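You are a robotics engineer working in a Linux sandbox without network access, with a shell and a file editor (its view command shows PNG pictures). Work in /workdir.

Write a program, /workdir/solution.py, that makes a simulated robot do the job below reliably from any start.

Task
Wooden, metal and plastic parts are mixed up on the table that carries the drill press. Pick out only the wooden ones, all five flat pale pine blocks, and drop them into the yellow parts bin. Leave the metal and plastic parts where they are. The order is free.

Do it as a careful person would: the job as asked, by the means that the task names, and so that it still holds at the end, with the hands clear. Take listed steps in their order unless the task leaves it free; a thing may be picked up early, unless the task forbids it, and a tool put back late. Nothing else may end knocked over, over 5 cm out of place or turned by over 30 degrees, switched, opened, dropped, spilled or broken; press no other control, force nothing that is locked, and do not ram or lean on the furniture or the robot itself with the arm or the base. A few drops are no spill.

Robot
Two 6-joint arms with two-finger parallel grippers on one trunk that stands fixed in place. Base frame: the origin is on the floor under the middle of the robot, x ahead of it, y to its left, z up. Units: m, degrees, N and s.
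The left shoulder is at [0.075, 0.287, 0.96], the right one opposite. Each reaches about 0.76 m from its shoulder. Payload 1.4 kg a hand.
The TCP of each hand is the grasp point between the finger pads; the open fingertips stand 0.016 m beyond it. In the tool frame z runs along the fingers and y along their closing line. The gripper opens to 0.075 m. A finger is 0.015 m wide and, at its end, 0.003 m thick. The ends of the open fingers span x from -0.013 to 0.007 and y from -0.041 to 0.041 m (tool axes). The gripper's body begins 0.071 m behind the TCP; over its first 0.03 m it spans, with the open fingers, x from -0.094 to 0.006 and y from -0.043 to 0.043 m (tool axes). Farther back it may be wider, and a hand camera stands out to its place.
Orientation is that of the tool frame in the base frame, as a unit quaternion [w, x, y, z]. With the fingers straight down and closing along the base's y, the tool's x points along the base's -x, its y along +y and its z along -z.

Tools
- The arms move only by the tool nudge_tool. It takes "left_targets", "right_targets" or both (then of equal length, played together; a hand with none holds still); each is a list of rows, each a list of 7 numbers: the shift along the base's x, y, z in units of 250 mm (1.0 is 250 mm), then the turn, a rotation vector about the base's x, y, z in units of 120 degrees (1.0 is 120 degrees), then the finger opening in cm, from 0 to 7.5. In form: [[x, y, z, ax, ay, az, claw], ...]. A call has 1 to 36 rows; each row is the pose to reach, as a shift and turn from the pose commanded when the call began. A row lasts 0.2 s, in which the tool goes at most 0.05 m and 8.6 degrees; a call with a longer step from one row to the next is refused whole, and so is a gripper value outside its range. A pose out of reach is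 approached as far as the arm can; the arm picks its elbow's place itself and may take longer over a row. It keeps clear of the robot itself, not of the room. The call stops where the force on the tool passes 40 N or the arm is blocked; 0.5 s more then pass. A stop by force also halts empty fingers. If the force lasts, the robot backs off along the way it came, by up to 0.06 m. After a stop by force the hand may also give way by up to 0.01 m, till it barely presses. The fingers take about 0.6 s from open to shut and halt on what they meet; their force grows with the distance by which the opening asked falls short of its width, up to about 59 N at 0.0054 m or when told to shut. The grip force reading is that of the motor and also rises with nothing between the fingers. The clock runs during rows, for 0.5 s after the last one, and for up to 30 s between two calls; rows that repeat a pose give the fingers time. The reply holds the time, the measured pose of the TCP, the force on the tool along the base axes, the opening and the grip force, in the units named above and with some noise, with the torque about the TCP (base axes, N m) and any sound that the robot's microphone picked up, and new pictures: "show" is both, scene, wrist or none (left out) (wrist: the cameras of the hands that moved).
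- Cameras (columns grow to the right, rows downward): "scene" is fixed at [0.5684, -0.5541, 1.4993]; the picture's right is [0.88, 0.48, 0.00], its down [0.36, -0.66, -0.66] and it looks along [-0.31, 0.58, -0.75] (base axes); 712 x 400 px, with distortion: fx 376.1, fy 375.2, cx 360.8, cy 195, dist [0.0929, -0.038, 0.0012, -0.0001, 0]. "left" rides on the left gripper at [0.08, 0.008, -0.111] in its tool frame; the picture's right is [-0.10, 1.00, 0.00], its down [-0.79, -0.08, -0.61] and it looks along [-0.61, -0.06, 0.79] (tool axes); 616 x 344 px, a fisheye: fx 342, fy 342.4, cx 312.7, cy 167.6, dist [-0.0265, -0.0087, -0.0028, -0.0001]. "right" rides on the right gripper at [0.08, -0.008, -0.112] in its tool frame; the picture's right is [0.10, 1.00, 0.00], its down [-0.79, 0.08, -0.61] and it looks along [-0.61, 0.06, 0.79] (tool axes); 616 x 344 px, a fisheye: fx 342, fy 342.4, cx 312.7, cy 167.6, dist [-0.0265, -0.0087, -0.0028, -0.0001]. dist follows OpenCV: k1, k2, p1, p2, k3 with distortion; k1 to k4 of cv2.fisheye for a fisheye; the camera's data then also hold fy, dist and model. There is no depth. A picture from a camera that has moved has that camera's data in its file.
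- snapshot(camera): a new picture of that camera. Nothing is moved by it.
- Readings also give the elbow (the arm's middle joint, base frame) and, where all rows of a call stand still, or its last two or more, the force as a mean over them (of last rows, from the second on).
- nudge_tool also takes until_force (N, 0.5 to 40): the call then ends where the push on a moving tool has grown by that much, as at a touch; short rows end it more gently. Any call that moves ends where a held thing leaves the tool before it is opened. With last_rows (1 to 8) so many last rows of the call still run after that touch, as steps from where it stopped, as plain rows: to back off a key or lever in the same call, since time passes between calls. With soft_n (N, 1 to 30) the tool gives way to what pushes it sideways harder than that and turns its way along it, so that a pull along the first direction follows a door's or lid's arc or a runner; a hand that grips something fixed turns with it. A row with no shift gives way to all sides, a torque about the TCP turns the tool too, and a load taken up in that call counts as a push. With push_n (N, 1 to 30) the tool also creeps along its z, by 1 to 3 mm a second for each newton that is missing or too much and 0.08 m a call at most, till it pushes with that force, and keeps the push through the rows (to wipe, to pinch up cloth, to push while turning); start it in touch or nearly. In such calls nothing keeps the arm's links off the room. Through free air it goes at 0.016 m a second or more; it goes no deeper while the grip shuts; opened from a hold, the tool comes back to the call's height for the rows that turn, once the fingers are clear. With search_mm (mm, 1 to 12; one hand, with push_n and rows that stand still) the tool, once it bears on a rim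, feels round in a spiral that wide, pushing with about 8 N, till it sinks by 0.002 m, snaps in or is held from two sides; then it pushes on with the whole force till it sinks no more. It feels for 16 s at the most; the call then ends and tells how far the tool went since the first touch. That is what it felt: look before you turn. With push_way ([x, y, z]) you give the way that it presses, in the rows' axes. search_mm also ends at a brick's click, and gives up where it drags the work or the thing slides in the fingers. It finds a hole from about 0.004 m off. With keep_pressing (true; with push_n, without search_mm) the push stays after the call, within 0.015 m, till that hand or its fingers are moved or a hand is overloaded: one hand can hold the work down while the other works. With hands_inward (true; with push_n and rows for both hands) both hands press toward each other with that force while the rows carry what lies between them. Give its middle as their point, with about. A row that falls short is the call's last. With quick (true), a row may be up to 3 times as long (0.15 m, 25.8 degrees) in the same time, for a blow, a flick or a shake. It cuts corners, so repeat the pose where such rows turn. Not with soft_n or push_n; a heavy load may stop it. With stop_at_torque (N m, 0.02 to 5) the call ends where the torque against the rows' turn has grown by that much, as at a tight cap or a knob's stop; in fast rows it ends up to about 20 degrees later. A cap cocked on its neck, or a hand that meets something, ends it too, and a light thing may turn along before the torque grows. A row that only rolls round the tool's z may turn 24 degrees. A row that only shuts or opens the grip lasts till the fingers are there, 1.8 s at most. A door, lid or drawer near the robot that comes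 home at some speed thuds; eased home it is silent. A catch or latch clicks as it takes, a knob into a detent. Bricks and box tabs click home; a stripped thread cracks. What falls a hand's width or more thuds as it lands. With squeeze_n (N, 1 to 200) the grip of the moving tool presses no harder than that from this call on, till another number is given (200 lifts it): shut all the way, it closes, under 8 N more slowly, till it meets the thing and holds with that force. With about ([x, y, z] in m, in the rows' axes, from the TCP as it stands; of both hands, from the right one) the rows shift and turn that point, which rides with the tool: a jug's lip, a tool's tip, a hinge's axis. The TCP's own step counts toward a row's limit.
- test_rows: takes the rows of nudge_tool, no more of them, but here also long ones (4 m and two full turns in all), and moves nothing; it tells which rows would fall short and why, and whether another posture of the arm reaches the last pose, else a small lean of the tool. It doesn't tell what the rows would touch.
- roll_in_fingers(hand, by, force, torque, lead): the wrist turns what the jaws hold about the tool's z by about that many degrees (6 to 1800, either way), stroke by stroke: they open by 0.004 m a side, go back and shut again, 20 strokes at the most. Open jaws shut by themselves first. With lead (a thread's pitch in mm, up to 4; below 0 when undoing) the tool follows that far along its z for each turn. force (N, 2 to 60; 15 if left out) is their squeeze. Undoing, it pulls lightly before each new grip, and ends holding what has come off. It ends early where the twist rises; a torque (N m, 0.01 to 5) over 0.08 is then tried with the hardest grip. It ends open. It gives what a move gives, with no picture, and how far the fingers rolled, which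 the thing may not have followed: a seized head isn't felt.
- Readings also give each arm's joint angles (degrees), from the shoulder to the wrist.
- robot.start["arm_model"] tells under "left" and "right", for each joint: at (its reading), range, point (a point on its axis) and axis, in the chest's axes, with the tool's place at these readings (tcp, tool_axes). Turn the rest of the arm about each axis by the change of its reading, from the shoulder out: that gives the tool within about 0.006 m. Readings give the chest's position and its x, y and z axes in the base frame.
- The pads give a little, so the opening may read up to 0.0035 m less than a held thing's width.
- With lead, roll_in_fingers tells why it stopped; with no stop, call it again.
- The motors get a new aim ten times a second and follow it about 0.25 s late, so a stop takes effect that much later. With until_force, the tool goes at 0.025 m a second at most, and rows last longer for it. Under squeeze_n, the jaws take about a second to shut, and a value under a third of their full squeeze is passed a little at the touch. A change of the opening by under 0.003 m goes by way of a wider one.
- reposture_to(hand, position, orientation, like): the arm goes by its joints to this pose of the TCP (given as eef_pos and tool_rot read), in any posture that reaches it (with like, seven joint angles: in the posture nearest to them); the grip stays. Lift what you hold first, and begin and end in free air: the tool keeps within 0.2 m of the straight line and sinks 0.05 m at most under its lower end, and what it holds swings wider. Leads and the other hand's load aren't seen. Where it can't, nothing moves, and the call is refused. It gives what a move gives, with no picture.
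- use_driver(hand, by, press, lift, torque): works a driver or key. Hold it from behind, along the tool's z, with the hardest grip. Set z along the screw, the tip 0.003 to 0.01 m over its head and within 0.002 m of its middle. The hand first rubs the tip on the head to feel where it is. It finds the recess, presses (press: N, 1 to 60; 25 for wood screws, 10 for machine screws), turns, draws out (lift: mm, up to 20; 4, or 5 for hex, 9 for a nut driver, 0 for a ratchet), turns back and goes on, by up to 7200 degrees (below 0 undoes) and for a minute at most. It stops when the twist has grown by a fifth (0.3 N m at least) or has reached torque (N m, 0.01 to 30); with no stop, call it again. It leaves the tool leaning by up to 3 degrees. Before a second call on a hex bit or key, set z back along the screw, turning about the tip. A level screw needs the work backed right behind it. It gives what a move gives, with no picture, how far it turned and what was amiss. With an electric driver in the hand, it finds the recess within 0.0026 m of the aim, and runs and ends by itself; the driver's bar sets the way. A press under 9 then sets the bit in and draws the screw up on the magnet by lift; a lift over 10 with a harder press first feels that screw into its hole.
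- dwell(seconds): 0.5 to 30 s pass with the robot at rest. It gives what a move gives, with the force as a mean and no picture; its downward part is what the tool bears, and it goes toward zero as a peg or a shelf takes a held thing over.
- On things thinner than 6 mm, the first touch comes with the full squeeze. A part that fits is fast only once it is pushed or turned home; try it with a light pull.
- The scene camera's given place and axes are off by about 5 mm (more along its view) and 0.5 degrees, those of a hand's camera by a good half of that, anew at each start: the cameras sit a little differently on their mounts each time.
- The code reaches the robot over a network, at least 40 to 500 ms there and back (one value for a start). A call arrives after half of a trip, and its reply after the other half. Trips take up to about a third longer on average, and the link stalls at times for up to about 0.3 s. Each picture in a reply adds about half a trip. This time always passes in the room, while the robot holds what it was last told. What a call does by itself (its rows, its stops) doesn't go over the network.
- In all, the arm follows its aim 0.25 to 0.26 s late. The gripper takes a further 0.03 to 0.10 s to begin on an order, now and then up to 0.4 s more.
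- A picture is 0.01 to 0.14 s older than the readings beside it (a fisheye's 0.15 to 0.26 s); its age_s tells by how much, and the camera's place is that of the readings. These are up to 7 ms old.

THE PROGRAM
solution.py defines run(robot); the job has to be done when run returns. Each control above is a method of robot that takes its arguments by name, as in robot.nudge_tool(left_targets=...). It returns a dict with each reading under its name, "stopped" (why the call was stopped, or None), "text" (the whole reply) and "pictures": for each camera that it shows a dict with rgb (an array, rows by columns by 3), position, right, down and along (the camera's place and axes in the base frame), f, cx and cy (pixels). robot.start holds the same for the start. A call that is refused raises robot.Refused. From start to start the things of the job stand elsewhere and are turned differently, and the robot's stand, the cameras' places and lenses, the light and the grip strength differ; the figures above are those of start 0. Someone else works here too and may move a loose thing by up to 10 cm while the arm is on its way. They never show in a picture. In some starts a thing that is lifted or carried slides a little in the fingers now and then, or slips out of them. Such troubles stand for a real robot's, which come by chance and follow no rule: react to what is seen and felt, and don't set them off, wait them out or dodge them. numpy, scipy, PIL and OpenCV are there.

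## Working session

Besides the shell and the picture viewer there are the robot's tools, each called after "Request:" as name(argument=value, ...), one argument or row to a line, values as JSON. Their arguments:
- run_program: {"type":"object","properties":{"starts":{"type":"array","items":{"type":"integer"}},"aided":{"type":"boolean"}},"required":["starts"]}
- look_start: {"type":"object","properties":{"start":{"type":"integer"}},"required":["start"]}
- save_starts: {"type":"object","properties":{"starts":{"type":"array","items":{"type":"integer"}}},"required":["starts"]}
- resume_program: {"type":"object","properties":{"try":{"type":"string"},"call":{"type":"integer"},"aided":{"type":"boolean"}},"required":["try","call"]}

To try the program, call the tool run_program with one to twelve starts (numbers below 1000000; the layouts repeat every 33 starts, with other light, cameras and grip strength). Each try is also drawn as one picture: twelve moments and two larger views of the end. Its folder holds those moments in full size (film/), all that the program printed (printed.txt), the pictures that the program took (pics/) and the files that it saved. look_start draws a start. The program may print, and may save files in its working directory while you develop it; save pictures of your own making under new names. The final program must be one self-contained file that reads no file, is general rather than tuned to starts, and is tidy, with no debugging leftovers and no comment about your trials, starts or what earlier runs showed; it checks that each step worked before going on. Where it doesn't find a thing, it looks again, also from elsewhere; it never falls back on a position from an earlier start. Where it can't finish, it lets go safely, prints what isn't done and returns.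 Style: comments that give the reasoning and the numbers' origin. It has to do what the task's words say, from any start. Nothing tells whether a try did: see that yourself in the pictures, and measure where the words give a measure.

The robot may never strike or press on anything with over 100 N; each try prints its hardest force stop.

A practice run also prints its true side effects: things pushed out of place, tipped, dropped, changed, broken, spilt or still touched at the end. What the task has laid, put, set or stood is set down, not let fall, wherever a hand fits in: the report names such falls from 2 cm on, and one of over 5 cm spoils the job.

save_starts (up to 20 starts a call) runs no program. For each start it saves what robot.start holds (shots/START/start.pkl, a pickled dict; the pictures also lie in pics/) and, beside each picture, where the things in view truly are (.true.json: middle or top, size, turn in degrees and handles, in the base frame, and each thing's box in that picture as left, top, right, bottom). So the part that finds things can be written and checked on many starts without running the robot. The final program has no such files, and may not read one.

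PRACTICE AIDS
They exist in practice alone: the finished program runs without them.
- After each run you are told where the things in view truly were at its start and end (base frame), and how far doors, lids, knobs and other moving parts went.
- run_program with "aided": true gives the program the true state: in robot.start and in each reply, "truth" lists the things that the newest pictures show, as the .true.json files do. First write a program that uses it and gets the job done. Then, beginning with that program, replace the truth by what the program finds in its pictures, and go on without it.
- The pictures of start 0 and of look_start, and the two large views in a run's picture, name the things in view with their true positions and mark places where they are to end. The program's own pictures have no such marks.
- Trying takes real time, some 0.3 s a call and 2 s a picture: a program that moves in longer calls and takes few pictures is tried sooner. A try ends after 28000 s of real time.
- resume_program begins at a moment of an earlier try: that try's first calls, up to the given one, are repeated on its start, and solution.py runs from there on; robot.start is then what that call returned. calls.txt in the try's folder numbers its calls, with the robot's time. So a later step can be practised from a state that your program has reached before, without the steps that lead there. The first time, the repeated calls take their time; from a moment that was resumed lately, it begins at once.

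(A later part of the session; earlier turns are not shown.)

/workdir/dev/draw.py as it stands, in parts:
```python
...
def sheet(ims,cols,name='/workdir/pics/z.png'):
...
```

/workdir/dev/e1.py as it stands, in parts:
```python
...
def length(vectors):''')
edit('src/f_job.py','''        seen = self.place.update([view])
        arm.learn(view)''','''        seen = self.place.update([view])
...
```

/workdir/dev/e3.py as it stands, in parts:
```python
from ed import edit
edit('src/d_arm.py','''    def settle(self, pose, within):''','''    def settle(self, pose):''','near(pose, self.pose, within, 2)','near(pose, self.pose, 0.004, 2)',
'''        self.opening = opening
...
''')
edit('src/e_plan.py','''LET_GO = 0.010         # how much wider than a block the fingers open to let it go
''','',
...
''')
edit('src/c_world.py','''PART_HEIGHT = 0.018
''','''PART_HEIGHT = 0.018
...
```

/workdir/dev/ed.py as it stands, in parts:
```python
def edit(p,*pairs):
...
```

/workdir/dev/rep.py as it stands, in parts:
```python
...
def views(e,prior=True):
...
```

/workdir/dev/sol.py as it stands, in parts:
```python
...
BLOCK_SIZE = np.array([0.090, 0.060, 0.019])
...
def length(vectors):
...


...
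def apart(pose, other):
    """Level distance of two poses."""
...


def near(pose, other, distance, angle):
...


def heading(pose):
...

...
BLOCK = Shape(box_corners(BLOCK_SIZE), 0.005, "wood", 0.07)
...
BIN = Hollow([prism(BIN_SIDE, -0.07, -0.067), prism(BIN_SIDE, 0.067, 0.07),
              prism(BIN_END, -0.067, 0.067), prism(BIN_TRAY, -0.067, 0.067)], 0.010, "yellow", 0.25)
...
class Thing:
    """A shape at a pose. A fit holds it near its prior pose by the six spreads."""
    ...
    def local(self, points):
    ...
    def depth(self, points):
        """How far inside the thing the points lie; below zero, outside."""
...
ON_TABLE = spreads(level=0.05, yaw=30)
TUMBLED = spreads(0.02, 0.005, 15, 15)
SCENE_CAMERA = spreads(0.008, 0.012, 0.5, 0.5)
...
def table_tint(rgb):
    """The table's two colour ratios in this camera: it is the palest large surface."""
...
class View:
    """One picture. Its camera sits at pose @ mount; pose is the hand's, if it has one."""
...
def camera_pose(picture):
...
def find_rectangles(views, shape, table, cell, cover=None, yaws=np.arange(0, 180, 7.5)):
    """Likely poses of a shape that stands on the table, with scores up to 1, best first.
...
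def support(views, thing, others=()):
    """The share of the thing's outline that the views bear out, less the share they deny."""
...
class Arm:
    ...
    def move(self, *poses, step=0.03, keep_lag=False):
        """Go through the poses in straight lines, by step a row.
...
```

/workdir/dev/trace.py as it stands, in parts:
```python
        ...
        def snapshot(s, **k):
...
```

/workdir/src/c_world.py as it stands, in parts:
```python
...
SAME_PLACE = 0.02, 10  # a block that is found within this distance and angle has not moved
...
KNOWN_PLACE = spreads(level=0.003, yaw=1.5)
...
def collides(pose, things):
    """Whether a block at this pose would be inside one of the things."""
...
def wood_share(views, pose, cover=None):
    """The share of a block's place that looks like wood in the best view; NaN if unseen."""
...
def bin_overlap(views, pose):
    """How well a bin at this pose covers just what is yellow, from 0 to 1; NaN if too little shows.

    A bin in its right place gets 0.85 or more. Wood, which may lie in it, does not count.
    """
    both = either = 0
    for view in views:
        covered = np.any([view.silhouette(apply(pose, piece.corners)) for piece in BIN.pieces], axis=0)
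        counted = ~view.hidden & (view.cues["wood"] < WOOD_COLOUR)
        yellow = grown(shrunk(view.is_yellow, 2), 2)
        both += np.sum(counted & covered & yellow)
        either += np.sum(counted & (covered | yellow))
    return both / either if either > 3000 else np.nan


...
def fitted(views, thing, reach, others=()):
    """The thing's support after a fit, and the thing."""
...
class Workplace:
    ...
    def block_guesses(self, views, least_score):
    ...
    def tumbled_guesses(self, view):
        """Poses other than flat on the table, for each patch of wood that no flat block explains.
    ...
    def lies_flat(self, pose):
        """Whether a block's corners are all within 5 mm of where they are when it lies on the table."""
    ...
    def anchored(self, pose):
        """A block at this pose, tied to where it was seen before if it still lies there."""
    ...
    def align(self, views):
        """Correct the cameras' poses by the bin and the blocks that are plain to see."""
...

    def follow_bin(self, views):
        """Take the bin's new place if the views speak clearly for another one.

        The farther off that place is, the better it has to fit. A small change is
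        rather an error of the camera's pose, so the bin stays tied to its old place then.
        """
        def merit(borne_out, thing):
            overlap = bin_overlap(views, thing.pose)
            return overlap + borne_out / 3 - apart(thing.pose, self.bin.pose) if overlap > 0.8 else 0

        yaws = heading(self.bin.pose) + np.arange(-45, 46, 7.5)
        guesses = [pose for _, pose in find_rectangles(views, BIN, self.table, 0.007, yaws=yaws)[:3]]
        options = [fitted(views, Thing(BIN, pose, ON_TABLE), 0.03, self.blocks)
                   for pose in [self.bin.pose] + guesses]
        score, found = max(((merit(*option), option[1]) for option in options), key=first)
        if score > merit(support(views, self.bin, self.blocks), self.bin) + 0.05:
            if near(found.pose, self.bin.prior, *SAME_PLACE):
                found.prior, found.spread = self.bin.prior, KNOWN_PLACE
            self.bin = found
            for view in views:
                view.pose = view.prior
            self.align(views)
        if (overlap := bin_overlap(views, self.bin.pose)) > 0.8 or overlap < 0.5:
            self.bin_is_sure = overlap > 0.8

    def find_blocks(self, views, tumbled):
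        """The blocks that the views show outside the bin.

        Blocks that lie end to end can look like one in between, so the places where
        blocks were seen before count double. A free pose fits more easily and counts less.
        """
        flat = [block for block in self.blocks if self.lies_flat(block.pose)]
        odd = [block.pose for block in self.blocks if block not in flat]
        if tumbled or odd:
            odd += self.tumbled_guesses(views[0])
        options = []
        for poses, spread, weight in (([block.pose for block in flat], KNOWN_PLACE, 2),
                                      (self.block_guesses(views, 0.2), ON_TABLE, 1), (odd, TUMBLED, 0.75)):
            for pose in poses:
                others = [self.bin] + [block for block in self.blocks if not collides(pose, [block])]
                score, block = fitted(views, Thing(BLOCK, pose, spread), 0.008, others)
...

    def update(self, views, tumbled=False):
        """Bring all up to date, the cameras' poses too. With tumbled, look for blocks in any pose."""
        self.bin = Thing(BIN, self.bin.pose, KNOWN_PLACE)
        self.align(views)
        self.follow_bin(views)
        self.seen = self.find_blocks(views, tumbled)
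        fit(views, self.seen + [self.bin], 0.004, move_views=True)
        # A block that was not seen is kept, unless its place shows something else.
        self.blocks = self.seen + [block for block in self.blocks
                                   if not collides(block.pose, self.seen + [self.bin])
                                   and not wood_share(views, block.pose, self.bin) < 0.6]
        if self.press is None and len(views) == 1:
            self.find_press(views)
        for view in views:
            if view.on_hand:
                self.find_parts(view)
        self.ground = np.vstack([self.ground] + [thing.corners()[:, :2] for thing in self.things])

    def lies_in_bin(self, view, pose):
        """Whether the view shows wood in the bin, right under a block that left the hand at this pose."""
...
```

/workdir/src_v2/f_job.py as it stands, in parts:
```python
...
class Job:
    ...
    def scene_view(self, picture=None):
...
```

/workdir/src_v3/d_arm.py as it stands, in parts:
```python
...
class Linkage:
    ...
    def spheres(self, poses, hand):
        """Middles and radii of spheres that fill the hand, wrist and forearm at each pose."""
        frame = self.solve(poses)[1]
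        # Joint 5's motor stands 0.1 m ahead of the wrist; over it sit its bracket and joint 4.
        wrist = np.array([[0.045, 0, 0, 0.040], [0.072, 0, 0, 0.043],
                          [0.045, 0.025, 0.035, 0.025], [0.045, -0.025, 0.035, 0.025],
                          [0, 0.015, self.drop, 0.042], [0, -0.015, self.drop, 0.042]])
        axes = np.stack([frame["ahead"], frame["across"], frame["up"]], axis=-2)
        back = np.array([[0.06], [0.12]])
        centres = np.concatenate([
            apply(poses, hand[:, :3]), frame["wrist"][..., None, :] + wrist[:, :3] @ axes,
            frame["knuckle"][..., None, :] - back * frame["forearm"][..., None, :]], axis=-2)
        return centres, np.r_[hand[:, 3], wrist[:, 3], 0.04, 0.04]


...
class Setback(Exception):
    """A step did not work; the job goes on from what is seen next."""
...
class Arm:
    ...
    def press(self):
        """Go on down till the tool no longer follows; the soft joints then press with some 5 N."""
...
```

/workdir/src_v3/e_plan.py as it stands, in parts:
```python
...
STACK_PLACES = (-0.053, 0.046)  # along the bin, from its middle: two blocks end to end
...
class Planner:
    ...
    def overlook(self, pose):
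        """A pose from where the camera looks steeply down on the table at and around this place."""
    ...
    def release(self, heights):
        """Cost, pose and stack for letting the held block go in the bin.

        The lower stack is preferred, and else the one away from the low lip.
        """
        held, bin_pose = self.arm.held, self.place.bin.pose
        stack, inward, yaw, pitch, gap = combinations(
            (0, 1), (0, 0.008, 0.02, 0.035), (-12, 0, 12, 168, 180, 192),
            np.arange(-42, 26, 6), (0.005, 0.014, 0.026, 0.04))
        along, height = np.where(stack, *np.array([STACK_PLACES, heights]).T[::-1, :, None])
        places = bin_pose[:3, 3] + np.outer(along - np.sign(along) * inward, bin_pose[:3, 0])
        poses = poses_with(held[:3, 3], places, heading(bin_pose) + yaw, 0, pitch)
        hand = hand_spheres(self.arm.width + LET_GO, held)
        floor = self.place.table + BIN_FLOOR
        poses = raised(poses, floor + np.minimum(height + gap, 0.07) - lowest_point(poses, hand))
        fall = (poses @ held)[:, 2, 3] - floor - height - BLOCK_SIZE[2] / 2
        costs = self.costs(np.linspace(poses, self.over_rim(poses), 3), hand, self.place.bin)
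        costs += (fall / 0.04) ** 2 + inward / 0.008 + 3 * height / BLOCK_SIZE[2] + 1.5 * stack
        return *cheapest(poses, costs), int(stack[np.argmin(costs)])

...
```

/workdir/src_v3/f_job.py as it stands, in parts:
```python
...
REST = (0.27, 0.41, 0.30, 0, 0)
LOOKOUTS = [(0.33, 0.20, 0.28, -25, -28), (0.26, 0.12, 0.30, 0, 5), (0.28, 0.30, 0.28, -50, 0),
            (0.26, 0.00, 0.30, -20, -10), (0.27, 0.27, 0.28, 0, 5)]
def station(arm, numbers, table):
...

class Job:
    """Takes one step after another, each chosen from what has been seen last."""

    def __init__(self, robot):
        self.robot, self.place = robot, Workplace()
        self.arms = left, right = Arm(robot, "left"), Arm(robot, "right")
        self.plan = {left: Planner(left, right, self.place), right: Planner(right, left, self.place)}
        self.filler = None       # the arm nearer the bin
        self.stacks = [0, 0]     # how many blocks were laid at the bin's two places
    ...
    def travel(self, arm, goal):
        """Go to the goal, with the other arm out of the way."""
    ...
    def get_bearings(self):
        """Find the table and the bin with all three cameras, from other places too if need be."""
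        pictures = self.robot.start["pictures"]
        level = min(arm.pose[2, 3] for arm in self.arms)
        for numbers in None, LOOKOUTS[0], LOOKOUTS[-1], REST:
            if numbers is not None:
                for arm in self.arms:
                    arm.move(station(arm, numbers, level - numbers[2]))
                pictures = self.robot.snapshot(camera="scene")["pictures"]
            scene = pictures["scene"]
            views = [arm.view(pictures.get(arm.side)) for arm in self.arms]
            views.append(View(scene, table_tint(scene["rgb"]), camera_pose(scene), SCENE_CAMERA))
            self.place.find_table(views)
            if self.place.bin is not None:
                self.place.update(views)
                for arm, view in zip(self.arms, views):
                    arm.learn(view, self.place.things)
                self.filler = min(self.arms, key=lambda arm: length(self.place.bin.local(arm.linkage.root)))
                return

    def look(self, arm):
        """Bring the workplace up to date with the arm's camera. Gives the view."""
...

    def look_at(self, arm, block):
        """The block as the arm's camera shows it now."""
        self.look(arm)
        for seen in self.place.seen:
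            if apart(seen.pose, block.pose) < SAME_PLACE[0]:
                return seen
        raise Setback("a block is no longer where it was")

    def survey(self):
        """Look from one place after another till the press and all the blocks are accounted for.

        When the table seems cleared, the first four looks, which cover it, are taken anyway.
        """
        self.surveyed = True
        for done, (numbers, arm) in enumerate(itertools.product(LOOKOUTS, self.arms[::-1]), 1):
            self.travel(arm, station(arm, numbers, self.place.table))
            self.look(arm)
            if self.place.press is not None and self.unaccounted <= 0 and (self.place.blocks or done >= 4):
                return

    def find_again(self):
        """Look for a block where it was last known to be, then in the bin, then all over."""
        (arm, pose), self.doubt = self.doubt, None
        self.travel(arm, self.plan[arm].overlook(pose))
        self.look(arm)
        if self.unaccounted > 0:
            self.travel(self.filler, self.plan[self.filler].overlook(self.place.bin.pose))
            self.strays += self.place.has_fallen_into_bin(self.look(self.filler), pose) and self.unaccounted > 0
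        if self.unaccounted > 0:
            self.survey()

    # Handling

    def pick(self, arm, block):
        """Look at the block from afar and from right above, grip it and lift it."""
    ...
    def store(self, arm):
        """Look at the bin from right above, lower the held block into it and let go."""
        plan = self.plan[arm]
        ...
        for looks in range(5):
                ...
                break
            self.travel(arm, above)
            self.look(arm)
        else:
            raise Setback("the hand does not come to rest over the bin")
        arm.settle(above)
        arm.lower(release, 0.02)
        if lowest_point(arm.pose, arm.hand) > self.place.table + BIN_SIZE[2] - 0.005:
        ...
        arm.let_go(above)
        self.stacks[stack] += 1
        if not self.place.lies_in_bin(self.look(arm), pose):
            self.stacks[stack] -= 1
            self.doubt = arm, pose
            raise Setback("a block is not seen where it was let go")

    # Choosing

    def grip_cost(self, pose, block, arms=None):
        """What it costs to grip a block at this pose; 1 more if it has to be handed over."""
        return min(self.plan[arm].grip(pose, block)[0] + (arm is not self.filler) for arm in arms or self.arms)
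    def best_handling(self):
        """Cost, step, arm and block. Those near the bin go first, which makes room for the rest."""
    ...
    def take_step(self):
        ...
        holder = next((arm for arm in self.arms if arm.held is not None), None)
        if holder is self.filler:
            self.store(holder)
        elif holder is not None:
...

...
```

View /workdir/pics/z.png

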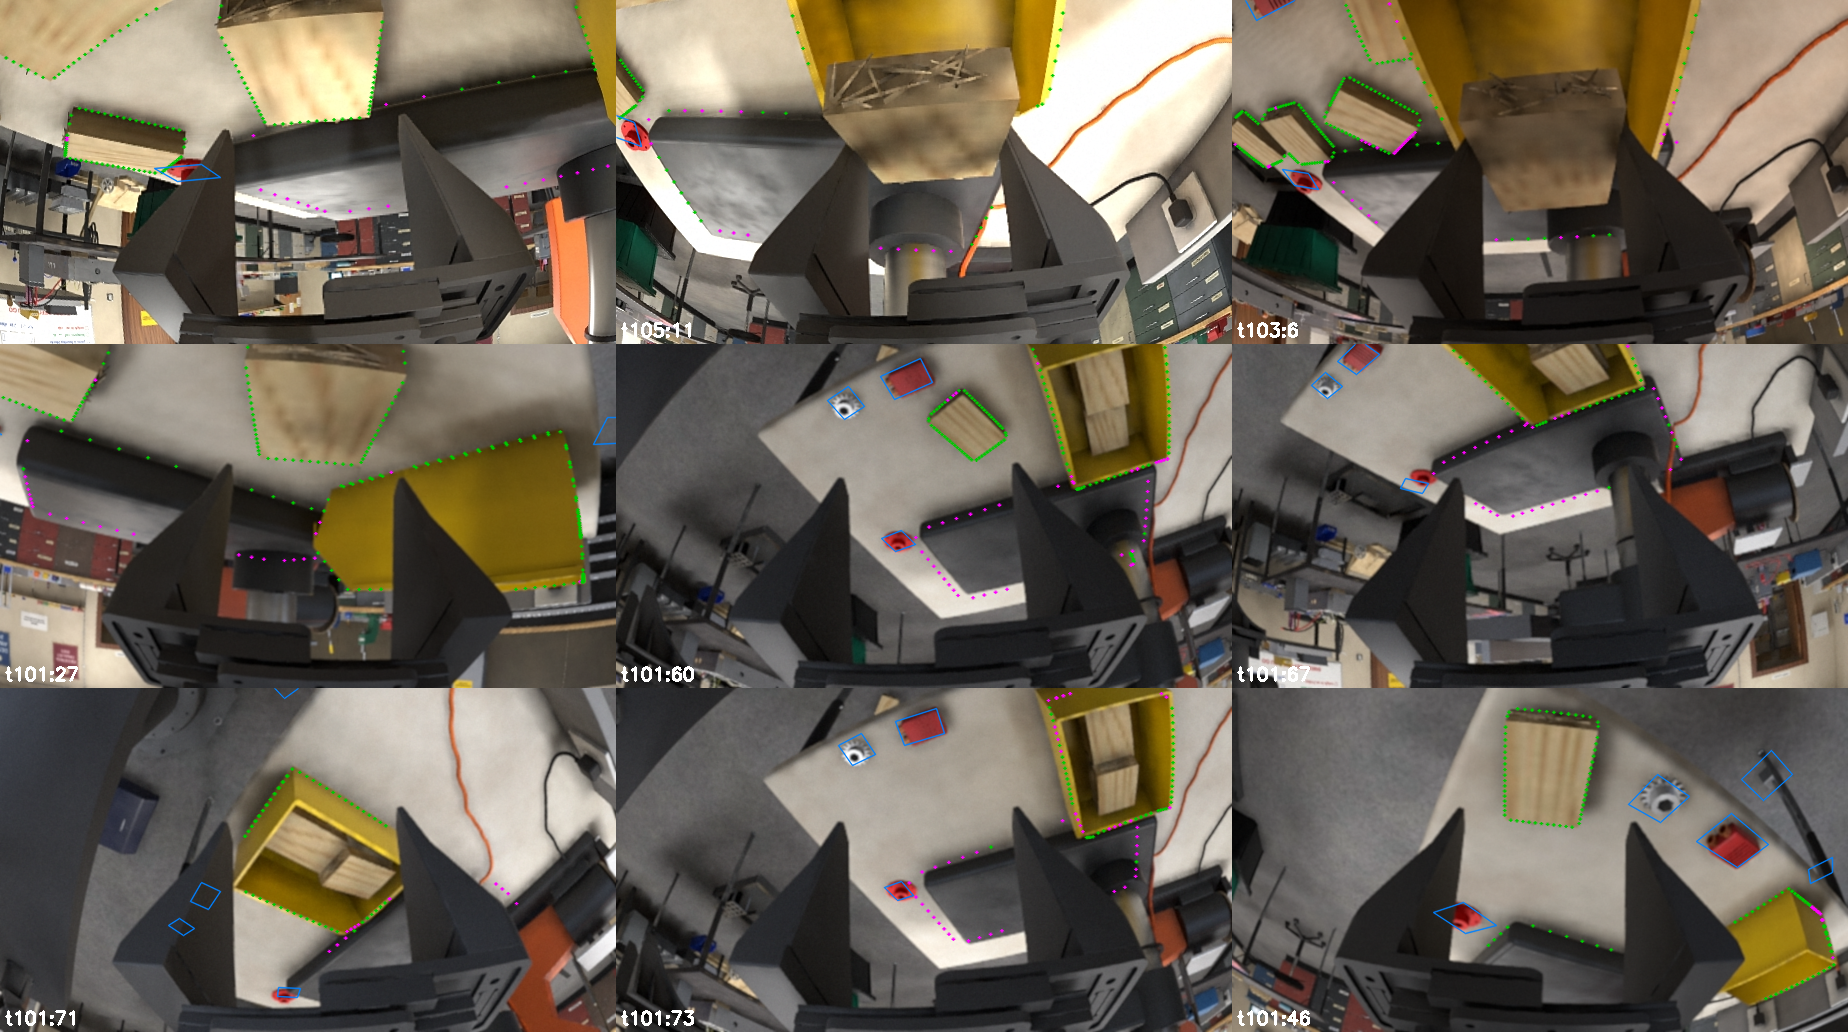

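```bash
cd /workdir/dev && export OPENBLAS_NUM_THREADS=1 PYTHONPATH=/workdir/dev; cat > /tmp/e.py <<'E'
from ed import edit
edit('src/c_world.py',
('    def follow_bin','    def update'),
'''    def follow_bin(self, views):
        """Take the bin's new place if the views speak clearly for another one.

        The farther off that place is, the more of the outline has to show there: a quarter
        at 0.1 m. A small change is rather the camera's error, so the bin stays tied then.
        """
        def merit(borne_out, thing):
            overlap, way = bin_overlap(views, thing.pose), apart(thing.pose, self.bin.pose)
            return overlap + borne_out / 3 - way if overlap > 0.8 and borne_out >= 2.5 * way else 0

        yaws = heading(self.bin.pose) + np.arange(-45, 46, 7.5)
        guesses = [pose for _, pose in find_rectangles(views, BIN, self.table, 0.007, yaws=yaws)[:3]]
        options = [fitted(views, Thing(BIN, pose, ON_TABLE), 0.03, self.blocks)
                   for pose in [self.bin.pose] + guesses]
        score, found = max(((merit(*option), option[1]) for option in options), key=first)
        if score > merit(support(views, self.bin, self.blocks), self.bin) + 0.05:
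            if near(found.pose, self.bin.prior, *SAME_PLACE):
                found.prior, found.spread = self.bin.prior, KNOWN_PLACE
            self.bin = found
            for view in views:
                view.pose = view.prior
            self.align(views)
        if (overlap := bin_overlap(views, self.bin.pose)) > 0.8 or overlap < 0.5:
            self.bin_is_sure = overlap > 0.8

    def find_blocks(self, views, tumbled):
        """The blocks that the views show outside the bin.

        Blocks that lie end to end can look like one in between, and a block's end
        like its side. So the places where blocks were seen before count double, and
        their rivals half. A pose that is free to tilt fits more easily and counts less.
        """
        flat = [block for block in self.blocks if self.lies_flat(block.pose)]
        odd = [block.pose for block in self.blocks if block not in flat]
        if tumbled or odd:
            odd += self.tumbled_guesses(views[0])
        trials = [(block.pose, KNOWN_PLACE, 2) for block in flat]
        for poses, spread, weight in (self.block_guesses(views, 0.2), ON_TABLE, 1), (odd, TUMBLED, 0.75):
            trials += [(pose, spread, weight / (1 + collides(pose, flat))) for pose in poses]
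        options = []
        for pose, spread, weight in trials:
            others = [self.bin] + [block for block in self.blocks if not collides(pose, [block])]
            score, block = fitted(views, Thing(BLOCK, pose, spread), 0.008, others)
            options.append((weight * score, block.pose))
        seen = []
        for score, pose in sorted(options, key=first, reverse=True):
            in_press = self.press is not None and self.press.depth(pose[:3, 3]) > 0
            if not (score < 0.22 or in_press or collides(pose, seen + [self.bin])
                    or wood_share(views, pose, self.bin) < 0.75):
                seen.append(self.anchored(pose))
        return seen

''')
edit('src/d_arm.py',
'''back = np.array([[0.06], [0.12]])''','''back = np.arange(0.06, self.fore, 0.06)[:, None]''',
'''wrist[:, 3], 0.04, 0.04]''','''wrist[:, 3], [0.04] * len(back)]''')
edit('src/e_plan.py',
'''        along, height = np.where(stack, *np.array([STACK_PLACES, heights]).T[::-1, :, None])
''','''        stack = stack.astype(int)
        along, height = np.take(STACK_PLACES, stack), np.take(heights, stack)
''','''int(stack[np.argmin(costs)])''','''stack[np.argmin(costs)]''')
edit('src/f_job.py',
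('    def look_at','    def find_again'),
'''    def look_at(self, arm, block):
        """The block as the arm's camera shows it now."""
        self.look(arm)
        if not self.place.bin_is_sure:
            raise Setback("the bin is no longer where it was")
        for seen in self.place.seen:
            if length(block.local(seen.pose[:3, 3])) < BLOCK_SIZE[1] / 2:
                return seen
        raise Setback("a block is no longer where it was")

    def survey(self):
        """Look from one place after another till all is accounted for and there is a way to go on.

        When the table seems cleared, the first four looks, which cover it, are taken anyway.
        """
        self.surveyed = True
        for done, (numbers, arm) in enumerate(itertools.product(LOOKOUTS, self.arms[::-1]), 1):
            self.travel(arm, station(arm, numbers, self.place.table))
            self.look(arm)
            if self.place.press is not None and self.unaccounted <= 0:
                if self.best_handling()[0] < np.inf if self.place.blocks else done >= 4:
                    return

    def find_bin(self, arm):
        """Look for the bin from over its last place, and then from farther off."""
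        goals = [station(arm, numbers, self.place.table) for numbers in LOOKOUTS]
        for goal in [self.plan[arm].overlook(self.place.bin.pose)] + goals:
            self.travel(arm, goal)
            self.look(arm)
            if self.place.bin_is_sure:
                break
        return self.place.bin_is_sure

''',
'''            self.travel(arm, above)
            self.look(arm)
''','''            self.travel(arm, above)
            self.place.bin_is_sure = False
            self.look(arm)
            if not self.place.bin_is_sure:
                raise Setback("the bin is not seen under the hand")
''',
'''        self.stacks[stack] += 1
        if not self.place.lies_in_bin(self.look(arm), pose):
            self.stacks[stack] -= 1
            self.doubt = arm, pose
            raise Setback("a block is not seen where it was let go")
''','''        self.stacks[stack] += 1
        if self.place.lies_in_bin(self.look(arm), pose):
            return
        # The camera of a hand that leans far looks past what is right under it.
        self.travel(arm, plan.overlook(pose))
        if not self.place.lies_in_bin(self.look(arm), pose):
            self.stacks[stack] -= 1
            self.doubt = arm, pose
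            raise Setback("a block is not seen where it was let go")
''',
'''        if holder is self.filler:
''','''        if not self.place.bin_is_sure:
            return self.find_bin(holder or self.filler)
        if holder is self.filler:
''')
E
python /tmp/e.py; cd ..; ./build.sh; cd dev; (python t_bin.py same t99 t133 t103 t104 t105 > /tmp/s1.txt &  python t_bin.py same t106 t109 t114 t115 > /tmp/s2.txt; wait); cat /tmp/s[12].txt > /tmp/s.txt; wc -l /tmp/s.txt; awk '$6>7 || $8=="False" || ($10<0.85 && $10!="nan") || NF>15' /tmp/s.txt; grep "held OVER" /tmp/s.txt | grep -v True;  (python t_bin.py shift t99 t133 t103 t104 > /tmp/m1.txt &  python t_bin.py shift t106 t109 t114 t115 > /tmp/m2.txt; wait); cat /tmp/m[12].txt > /tmp/m.txt; awk '{k=$3" "$4" "$10" "($8<8?"ok":$8<20?"near":"wrong"); c[k]++} END{for(k in c) print k,c[k]}' /tmp/m.txt | sort; awk '$10=="True" && $8>=15' /tmp/m.txt
```

```text
1724 dev/sol.py
0 /tmp/s.txtTraceback (most recent call last):
Traceback (most recent call last):
  File "/workdir/dev/t_bin.py", line 2, in <module>
    from rep import *
  File "/workdir/dev/rep.py", line 2, in <module>
    import pickle,glob,sys,cv2,numpy as np
  File "/workdir/dev/t_bin.py", line 2, in <module>
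    from rep import *
ModuleNotFoundError: No module named 'cv2'
  File "/workdir/dev/rep.py", line 2, in <module>
    import pickle,glob,sys,cv2,numpy as np
ModuleNotFoundError: No module named 'cv2'
Traceback (most recent call last):
Traceback (most recent call last):
  File "/workdir/dev/t_bin.py", line 2, in <module>
    from rep import *
  File "/workdir/dev/rep.py", line 2, in <module>
    import pickle,glob,sys,cv2,numpy as np
ModuleNotFoundError: No module named 'cv2'
  File "/workdir/dev/t_bin.py", line 2, in <module>
    from rep import *
  File "/workdir/dev/rep.py", line 2, in <module>
    import pickle,glob,sys,cv2,numpy as np
ModuleNotFoundError: No module named 'cv2'
```

```bash
cd /workdir/dev && export OPENBLAS_NUM_THREADS=1; (python t_bin.py same t99 t133 t103 t104 t105 > /tmp/s1.txt &  python t_bin.py same t106 t109 t114 t115 > /tmp/s2.txt; wait); cat /tmp/s[12].txt > /tmp/s.txt; wc -l /tmp/s.txt; awk '$6>7 || $8=="False" || ($10<0.85 && $10!="nan") || NF>15' /tmp/s.txt; grep "held OVER" /tmp/s.txt | grep -v True;  (python t_bin.py shift t99 t133 t103 t104 > /tmp/m1.txt &  python t_bin.py shift t106 t109 t114 t115 > /tmp/m2.txt; wait); cat /tmp/m[12].txt > /tmp/m.txt; awk '{k=$3" "$4" "$10" "($8<8?"ok":$8<20?"near":"wrong"); c[k]++} END{for(k in c) print k,c[k]}' /tmp/m.txt | sort; awk '$10=="True" && $8>=15' /tmp/m.txt
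```

```text
396 /tmp/s.txt
t133 10 - - moved 0 sure None overlap nan seen 4 n 3 4 [(430, -71, 83)]
t133 12 - - moved 1 sure True overlap 0.99 seen 4 n 3 4 [(516, -86, 89)]
t133 41 - - moved 0 sure None overlap nan seen 1 n 1 1 [(387, -195, 6)]
t133 42 - - moved 2 sure True overlap 0.99 seen 2 n 1 2 [(438, -2, 15)]
t103 6 held OVER moved 0 sure True overlap 1.00 seen 4 n 4 4 [(483, -295, 13)]
t104 9 - - moved 0 sure None overlap nan seen 4 n 4 4 [(401, -31, 88)]
t105 16 held OVER moved 2 sure True overlap 0.97 seen 1 n 2 2 [(475, -239, 26)]
t106 8 - - moved 0 sure None overlap nan seen 3 n 4 4 [(456, -63, 1)]
t109 9 - - moved 1 sure True overlap 0.97 seen 4 n 4 4 [(419, -154, 59)]
t109 10 - - moved 0 sure True overlap 0.98 seen 4 n 3 4 [(420, -153, 60)]
t109 16 - - moved 1 sure True overlap 0.96 seen 3 n 4 4 [(441, -174, 20)]
t114 10 - - moved 1 sure True overlap 0.99 seen 3 n 4 4 [(500, 33, 174)]
t114 16 - - moved 0 sure None overlap nan seen 3 n 3 3 [(400, -249, 9)]
- - False wrong 6
- - None wrong 18
- - True near 4
- - True ok 19
- - True wrong 1
- OVER False wrong 2
- OVER True near 2
- OVER True ok 6
held - False wrong 4
held - None wrong 8
held - True near 3
held - True ok 6
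held OVER False wrong 50
held OVER True near 21
held OVER True ok 40
held OVER True wrong 49
t99 26 held OVER shift 49 err 49 sure True overlap 0.95
t99 36 held OVER shift 93 err 75 sure True overlap 0.96
t99 36 held OVER shift 32 err 21 sure True overlap 0.99
t133 6 held OVER shift 88 err 39 sure True overlap 1.00
t133 6 held OVER shift 42 err 27 sure True overlap 1.00
t133 6 held OVER shift 78 err 39 sure True overlap 1.00
t133 6 held OVER shift 30 err 39 sure True overlap 0.99
t133 30 held OVER shift 56 err 55 sure True overlap 0.95
t133 30 held OVER shift 38 err 27 sure True overlap 0.98
t133 30 held OVER shift 52 err 27 sure True overlap 0.98
t133 47 held OVER shift 84 err 83 sure True overlap 0.94
t133 47 held OVER shift 43 err 32 sure True overlap 0.93
t133 57 held OVER shift 44 err 44 sure True overlap 0.98
t133 57 held OVER shift 55 err 39 sure True overlap 0.97
t133 57 held OVER shift 65 err 64 sure True overlap 0.97
t103 17 held OVER shift 35 err 35 sure True overlap 0.91
t103 24 held OVER shift 41 err 41 sure True overlap 0.97
t103 34 held OVER shift 38 err 16 sure True overlap 0.95
t103 44 held OVER shift 57 err 30 sure True overlap 0.94
t103 44 held OVER shift 45 err 40 sure True overlap 0.99
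t103 44 held OVER shift 92 err 48 sure True overlap 0.99
t104 6 held OVER shift 39 err 68 sure True overlap 0.97
t104 6 held OVER shift 91 err 80 sure True overlap 0.97
t104 6 held OVER shift 95 err 68 sure True overlap 0.97
t104 6 held OVER shift 38 err 38 sure True overlap 0.95
t104 13 held OVER shift 77 err 32 sure True overlap 0.98
t104 13 held OVER shift 32 err 31 sure True overlap 0.89
t104 13 held OVER shift 75 err 31 sure True overlap 1.00
t104 13 held OVER shift 83 err 31 sure True overlap 1.00
t104 23 held OVER shift 34 err 15 sure True overlap 0.99
t104 43 held OVER shift 67 err 66 sure True overlap 0.97
t104 43 held OVER shift 94 err 94 sure True overlap 0.95
t104 43 held OVER shift 42 err 42 sure True overlap 0.97
t106 5 held OVER shift 96 err 28 sure True overlap 0.99
t106 5 held OVER shift 88 err 74 sure True overlap 0.92
t106 5 held OVER shift 32 err 18 sure True overlap 0.99
t106 24 held OVER shift 33 err 33 sure True overlap 0.97
t106 24 held OVER shift 34 err 34 sure True overlap 0.82
t106 42 held OVER shift 93 err 33 sure True overlap 0.96
t106 42 held OVER shift 32 err 30 sure True overlap 0.82
t106 42 held OVER shift 47 err 33 sure True overlap 0.96
t109 33 held OVER shift 78 err 26 sure True overlap 0.98
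t109 33 held OVER shift 64 err 19 sure True overlap 0.98
t109 53 held OVER shift 57 err 56 sure True overlap 0.86
t109 53 held OVER shift 65 err 64 sure True overlap 0.85
t114 5 held OVER shift 55 err 28 sure True overlap 0.96
t114 14 held OVER shift 50 err 25 sure True overlap 0.97
t114 14 held OVER shift 35 err 33 sure True overlap 0.95
t114 14 held OVER shift 84 err 79 sure True overlap 0.95
t114 19 held OVER shift 41 err 40 sure True overlap 0.94
t114 40 - - shift 39 err 36 sure True overlap 0.90
t115 5 held OVER shift 38 err 38 sure True overlap 0.89
t115 5 held OVER shift 74 err 22 sure True overlap 0.97
t115 22 held OVER shift 49 err 30 sure True overlap 0.90
```

```bash
cd /workdir; ls runs/012_start109/film runs/012_start109/pics | head -30; ls shots | wc -l; cd dev; cat draw.py | head -30; python - <<'E'
import cv2,glob
from draw import sheet
ims=[]
for s in range(20):
    f=glob.glob(f'/workdir/shots/{s}/pics/*scene.png')[0]
    ims.append(cv2.imread(f)[60:330,180:560])
sheet(ims,5)
E
```

```text
runs/012_start109/film:
00_0s.png
01_24s.png
02_46s.png
03_68s.png
04_96s.png
05_124s.png
06_159s.png
07_206s.png
08_256s.png
09_322s.png
10_400s.png
11_499s.png

runs/012_start109/pics:
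000_left.json
000_left.png
000_right.json
000_right.png
000_scene.json
000_scene.png
004_right.json
004_right.png
007_right.json
007_right.png
027_right.json
027_right.png
032_left.json
032_left.png
035_left.json
60
import cv2,numpy as np
def draw(v,things,k=1.0,parts=(),table=0.7):
    im=cv2.resize(v.lens['rgb'][...,::-1].copy(),None,fx=k,fy=k,interpolation=cv2.INTER_CUBIC)
    for t in things:
        pts,n,e,_=v.find_edges(t,things,0.004)
        if not len(pts): continue
        m=v.misses(pts,n,e); ok=np.abs(m)<np.maximum(1.5,.002*v.pixels_per_metre(pts))
        for p,o in zip(v.project(pts),ok): cv2.circle(im,tuple((((p+.5)*k-.5)*16).astype(int)),18,(0,160,0) if o else (255,0,255),-1,cv2.LINE_AA,4)
    for x,y,r in parts:
        a=np.linspace(0,6.3,20);p=v.project(np.c_[x+r*np.cos(a),y+r*np.sin(a),0*a+table+.008])
        cv2.polylines(im,[(p*k).astype(np.int32)],False,(255,128,0),1,cv2.LINE_AA)
    return im
def sheet(ims,cols,name='/workdir/pics/z.png'):
    h=max(i.shape[0] for i in ims);w=max(i.shape[1] for i in ims)
    ims=[np.pad(i,((0,h-i.shape[0]),(0,w-i.shape[1]),(0,0))) for i in ims]
    while len(ims)%cols: ims.append(0*ims[0])
    cv2.imwrite(name,np.vstack([np.hstack(ims[j:j+cols]) for j in range(0,len(ims),cols)]))
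def loadviews(run):
    import pickle,sol,glob
    d=glob.glob(f'/workdir/runs/{int(run):03d}_*')[0]
    L=pickle.load(open(d+'/log.pkl','rb'))
    def mk(k,j=0,prior=False):
        e=L[k][j];v=sol.View(e['lens'],e['tint'],e['prior'],e['spread'],e['mount'],e['opening'])
        if not prior: v.pose=e['pose']
        return v
    return L,mk
```

View /workdir/pics/z.png

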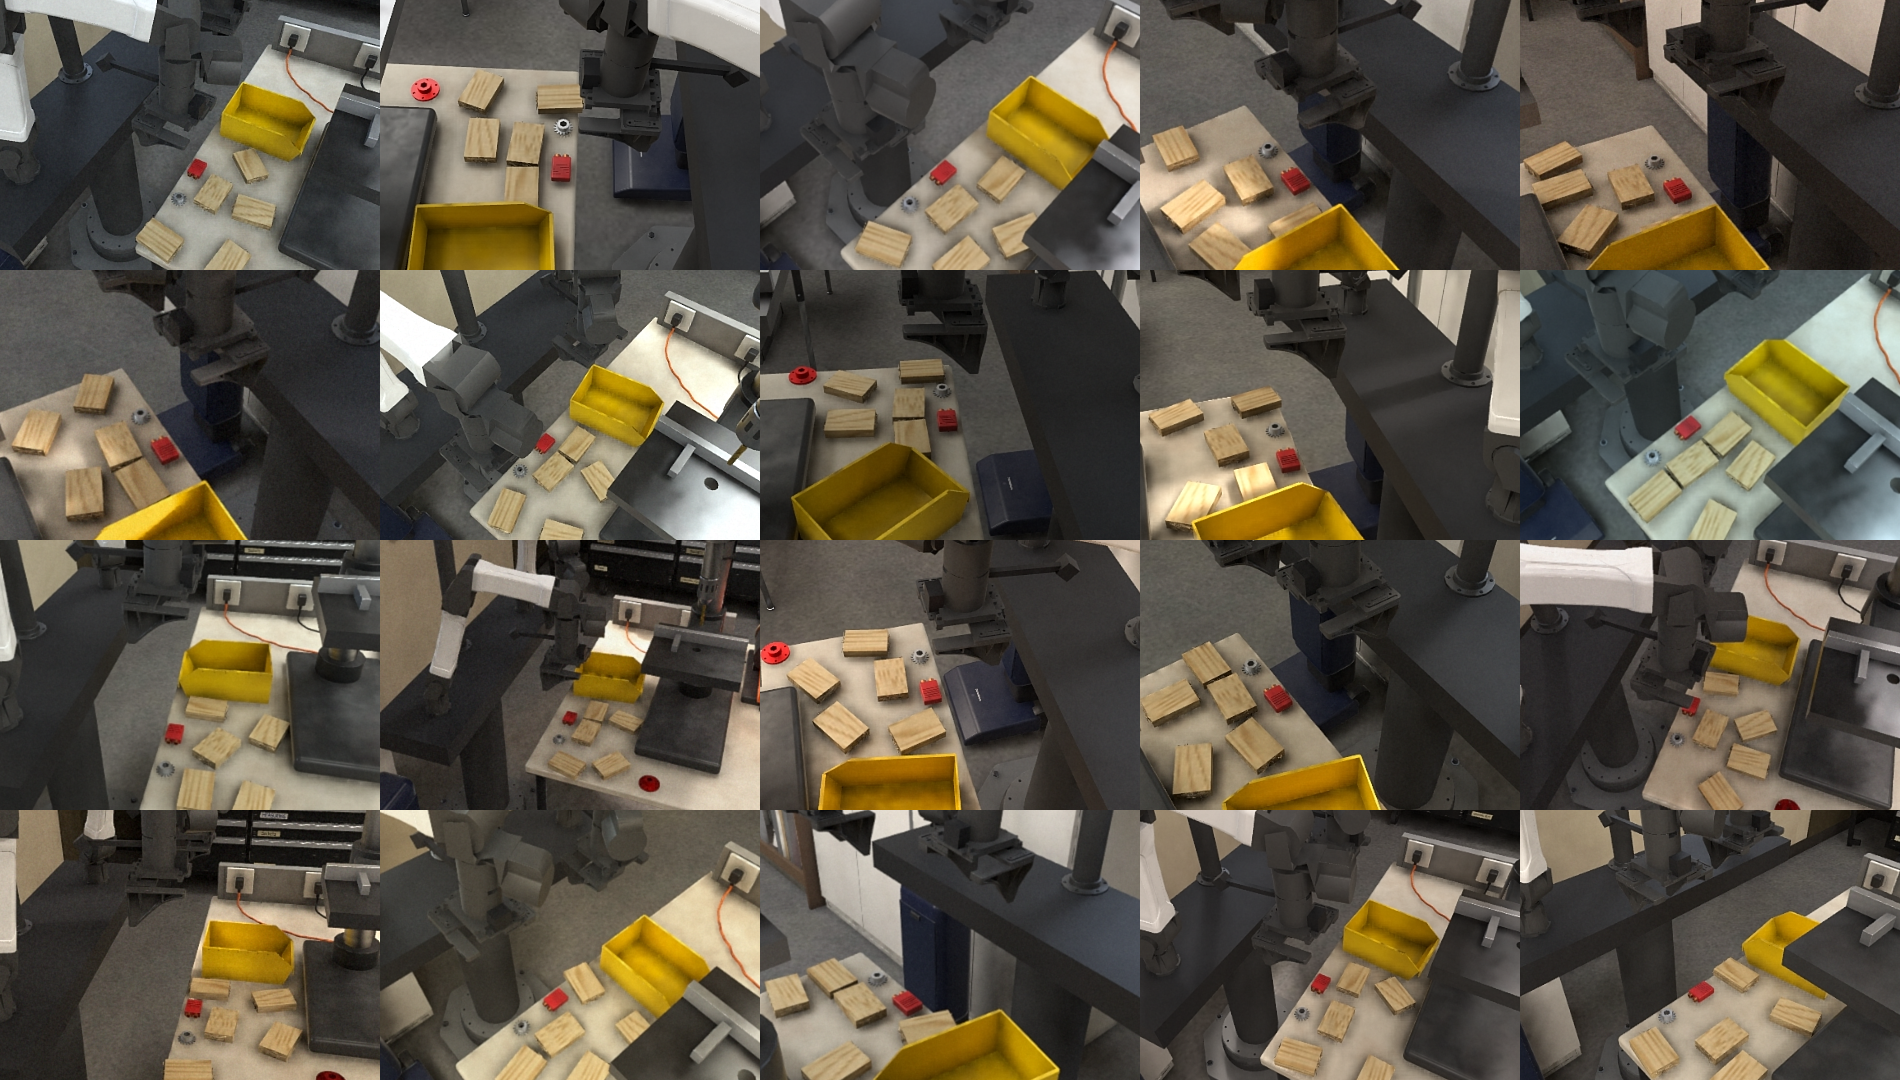

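```bash
cd /workdir/dev && export OPENBLAS_NUM_THREADS=1; python - <<'E'
from ed import edit
edit('src/c_world.py',
'''        The farther off that place is, the more of the outline has to show there: a quarter
        at 0.1 m. A small change is rather the camera's error, so the bin stays tied then.
''','''        Its two long sides alone, a third of the outline, don't tell where it is. A small
        change is rather an error of the camera's pose, so the bin stays tied then.
''',
'''            return overlap + borne_out / 3 - way if overlap > 0.8 and borne_out >= 2.5 * way else 0
''','''            plausible = overlap > 0.8 and (borne_out > 0.35 or way < SAME_PLACE[0])
            return overlap + borne_out / 3 - way if plausible else 0
''',
'''        either += np.sum(counted & (covered | yellow))
''','''        # From the scene camera, the arms and the press may hide a part of the bin.
        either += np.sum(counted & (covered | yellow if view.on_hand else yellow))
''')
edit('src/f_job.py',
('    def find_bin','    def find_again'),
'''    def find_bin(self, arm):
        """Look for the bin with the scene camera and the arm's, from one place after another."""
        for numbers in [None] + LOOKOUTS:
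            if numbers is not None:
                self.travel(arm, station(arm, numbers, self.place.table))
            self.place.follow_bin([scene_view(self.robot.snapshot(camera="scene"))])
            self.look(arm)
            if self.place.bin_is_sure:
                break
        return self.place.bin_is_sure

''',
'''class Job:''','''def scene_view(reply):
    picture = reply["pictures"]["scene"]
    return View(picture, table_tint(picture["rgb"]), camera_pose(picture), SCENE_CAMERA)


class Job:''',
('        pictures = self.robot.start["pictures"]\n','            self.place.find_table'),
'''        reply = self.robot.start
        level = min(arm.pose[2, 3] for arm in self.arms)
        for numbers in None, LOOKOUTS[0], LOOKOUTS[-1], REST:
            if numbers is not None:
                for arm in self.arms:
                    arm.move(station(arm, numbers, level - numbers[2]))
                reply = self.robot.snapshot(camera="scene")
            views = [arm.view(reply["pictures"].get(arm.side)) for arm in self.arms]
            views.append(scene_view(reply))
''',
'''                self.place.update(views)
''','''                self.place.update(views)
                self.place.bin_is_sure = True
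''')
E
cd ..; ./build.sh; cd dev; cat t_world.py common.py
```

```text
1732 dev/sol.py
from common import load,readpose,SHOTS,things
from sol import *
import time,sys
np.set_printoptions(precision=1,suppress=True,linewidth=200)
def mkviews(s):
    V=[]
    for h in('left','right'):
        p=s['pictures'][h];T=readpose(s,h);mount=np.linalg.inv(T)@camera_pose(p);t=table_tint(p['rgb'])
        v=View(p,t,mount,spreads(.003,.003,.3,.3));fit([v],[Thing(FingerOutline(),np.eye(4),spreads())],0.007,move_views=True)
        V.append(View(p,t,T,spreads(.006,.006,2.5,2.5),v.pose,0.075))
    p=s['pictures']['scene'];V.append(View(p,table_tint(p['rgb']),camera_pose(p),spreads(.008,.012,.5,.5)))
    return V
def one(i):
    s,tr=load(i);th=things(tr);t0=time.time();V=mkviews(s);w=Workplace();w.find_table(V)
    if w.bin is None: return f'{i} no bin'
    w.find_press(V);w.update(V)
    b=[t for t in th if t['name']=='parts bin'][0]
    out=f"{i:2d} z{(w.table-.7)*1e3:5.1f} bin {length(w.bin.pose[:2,3]-b['centre'][:2])*1e3:.0f}"
    if w.press: out+=f" P"
    B=np.array([t['centre'][:2] for t in th if t['name']=='pine blank'])
    out+=f" n={len(w.blocks)} err {np.array([length(B-k.pose[:2,3]).min()*1e3 for k in w.blocks]).round().astype(int)}"
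    P=[t for t in th if t['name'] not in('pine blank','parts bin')]
    for t in P:
        d=[(length(p[:2,3]-t['centre'][:2]),*sz) for p,sz in w.parts];d=min(d,default=(1,0,0))
        out+=f" {t['name'][0]}{d[1]*1e3:.0f}x{d[2]*1e3:.0f}" if d[0]<.03 else f" NO{t['name'][0]}"
    out+=f" +{sum(p[1,3]<.05 and all(length(p[:2,3]-t['centre'][:2])>.03 for t in P) for p,_ in w.parts)}"
    return out
if __name__=='__main__':
    from multiprocessing import Pool
    cv2.setNumThreads(1)
    for o in Pool(2).imap(one,[int(a) for a in sys.argv[1:]] or SHOTS): print(o)
import pickle, json, numpy as np, cv2
from scipy.spatial.transform import Rotation as Rot
def load(i):
    s=pickle.load(open(f'/workdir/shots/{i}/start.pkl','rb'))
    tr={c:[t for t in json.load(open(f'/workdir/shots/{i}/pics/000_{c}.true.json'))['things']] for c in ('scene','left','right')}
    return s,tr
def things(tr):
    th={}
    for c in tr:
        for t in tr[c]:
            if 'size' in t: th[(t['name'],tuple(t['centre']))]=t
    return list(th.values())
def proj(p,X,R=None,pos=None):
    if R is None: R=np.array([p['right'],p['down'],p['along']]).T
    if pos is None: pos=np.array(p['position'])
    Y=(np.asarray(X,float)-pos)@R
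    d=p['dist']
    if p['model']=='fisheye':
        r=np.hypot(Y[...,0],Y[...,1])+1e-12; t=np.arctan2(r,Y[...,2]); t2=t*t
        s=t*(1+t2*(d[0]+t2*(d[1]+t2*(d[2]+t2*d[3]))))/r
        x,y=Y[...,0]*s,Y[...,1]*s
    else:
        a,b=Y[...,0]/Y[...,2],Y[...,1]/Y[...,2]; r2=a*a+b*b; k=1+r2*(d[0]+r2*(d[1]+r2*d[4]))
        x=a*k+2*d[2]*a*b+d[3]*(r2+2*a*a); y=b*k+d[2]*(r2+2*b*b)+2*d[3]*a*b
    return np.stack([p['f']*x+p['cx'],p['fy']*y+p['cy']],-1)
def ray(p,uv):
    K=np.array([[p['f'],0,p['cx']],[0,p['fy'],p['cy']],[0,0,1]])
    uv=np.array(uv,float).reshape(-1,1,2)
    if p['model']=='fisheye': n=cv2.fisheye.undistortPoints(uv,K,np.array(p['dist']))
    else: n=cv2.undistortPoints(uv,K,np.array(p['dist']))
    n=np.c_[n.reshape(-1,2),np.ones(len(n))]
    R=np.array([p['right'],p['down'],p['along']]).T
    n=n@R.T
    return n/np.linalg.norm(n,axis=1,keepdims=True)
def onplane(p,uv,z):
    r=ray(p,uv); o=np.array(p['position'])
    return o+r*((z-o[2])/r[:,2])[:,None]
def corners(t):
    c=np.array(t['centre']); s=np.array(t['size'])/2
    R=Rot.from_euler('z',t['yaw'],degrees=True).as_matrix()
    return np.array([c+R@(s*[a,b,z]) for z in (1,-1) for a,b in((1,1),(-1,1),(-1,-1),(1,-1))])
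import os
def readpose(o,h):
    T=np.eye(4);T[:3,3]=o[h+'_eef_pos'];T[:3,:3]=Rot.from_quat(o[h+'_tool_rot'],scalar_first=True).as_matrix();return T
SHOTS=sorted(int(x) for x in os.listdir('/workdir/shots'))
BIT={0: (0.7, -0.04), 1: (0.75, -0.04), 2: (0.7, -0.09), 3: (0.65, -0.09), 4: (0.65, -0.09), 5: (0.7, -0.04), 6: (0.65, -0.09), 7: (0.65, -0.09), 8: (0.65, -0.04), 9: (0.7, -0.09), 10: (0.7, -0.09), 11: (0.7, -0.04), 12: (0.7, -0.04), 13: (0.7, -0.04), 14: (0.7, -0.04), 15: (0.75, -0.04), 16: (0.75, -0.04), 17: (0.7, -0.04), 18: (0.7, -0.09), 19: (0.7, -0.04)}
```

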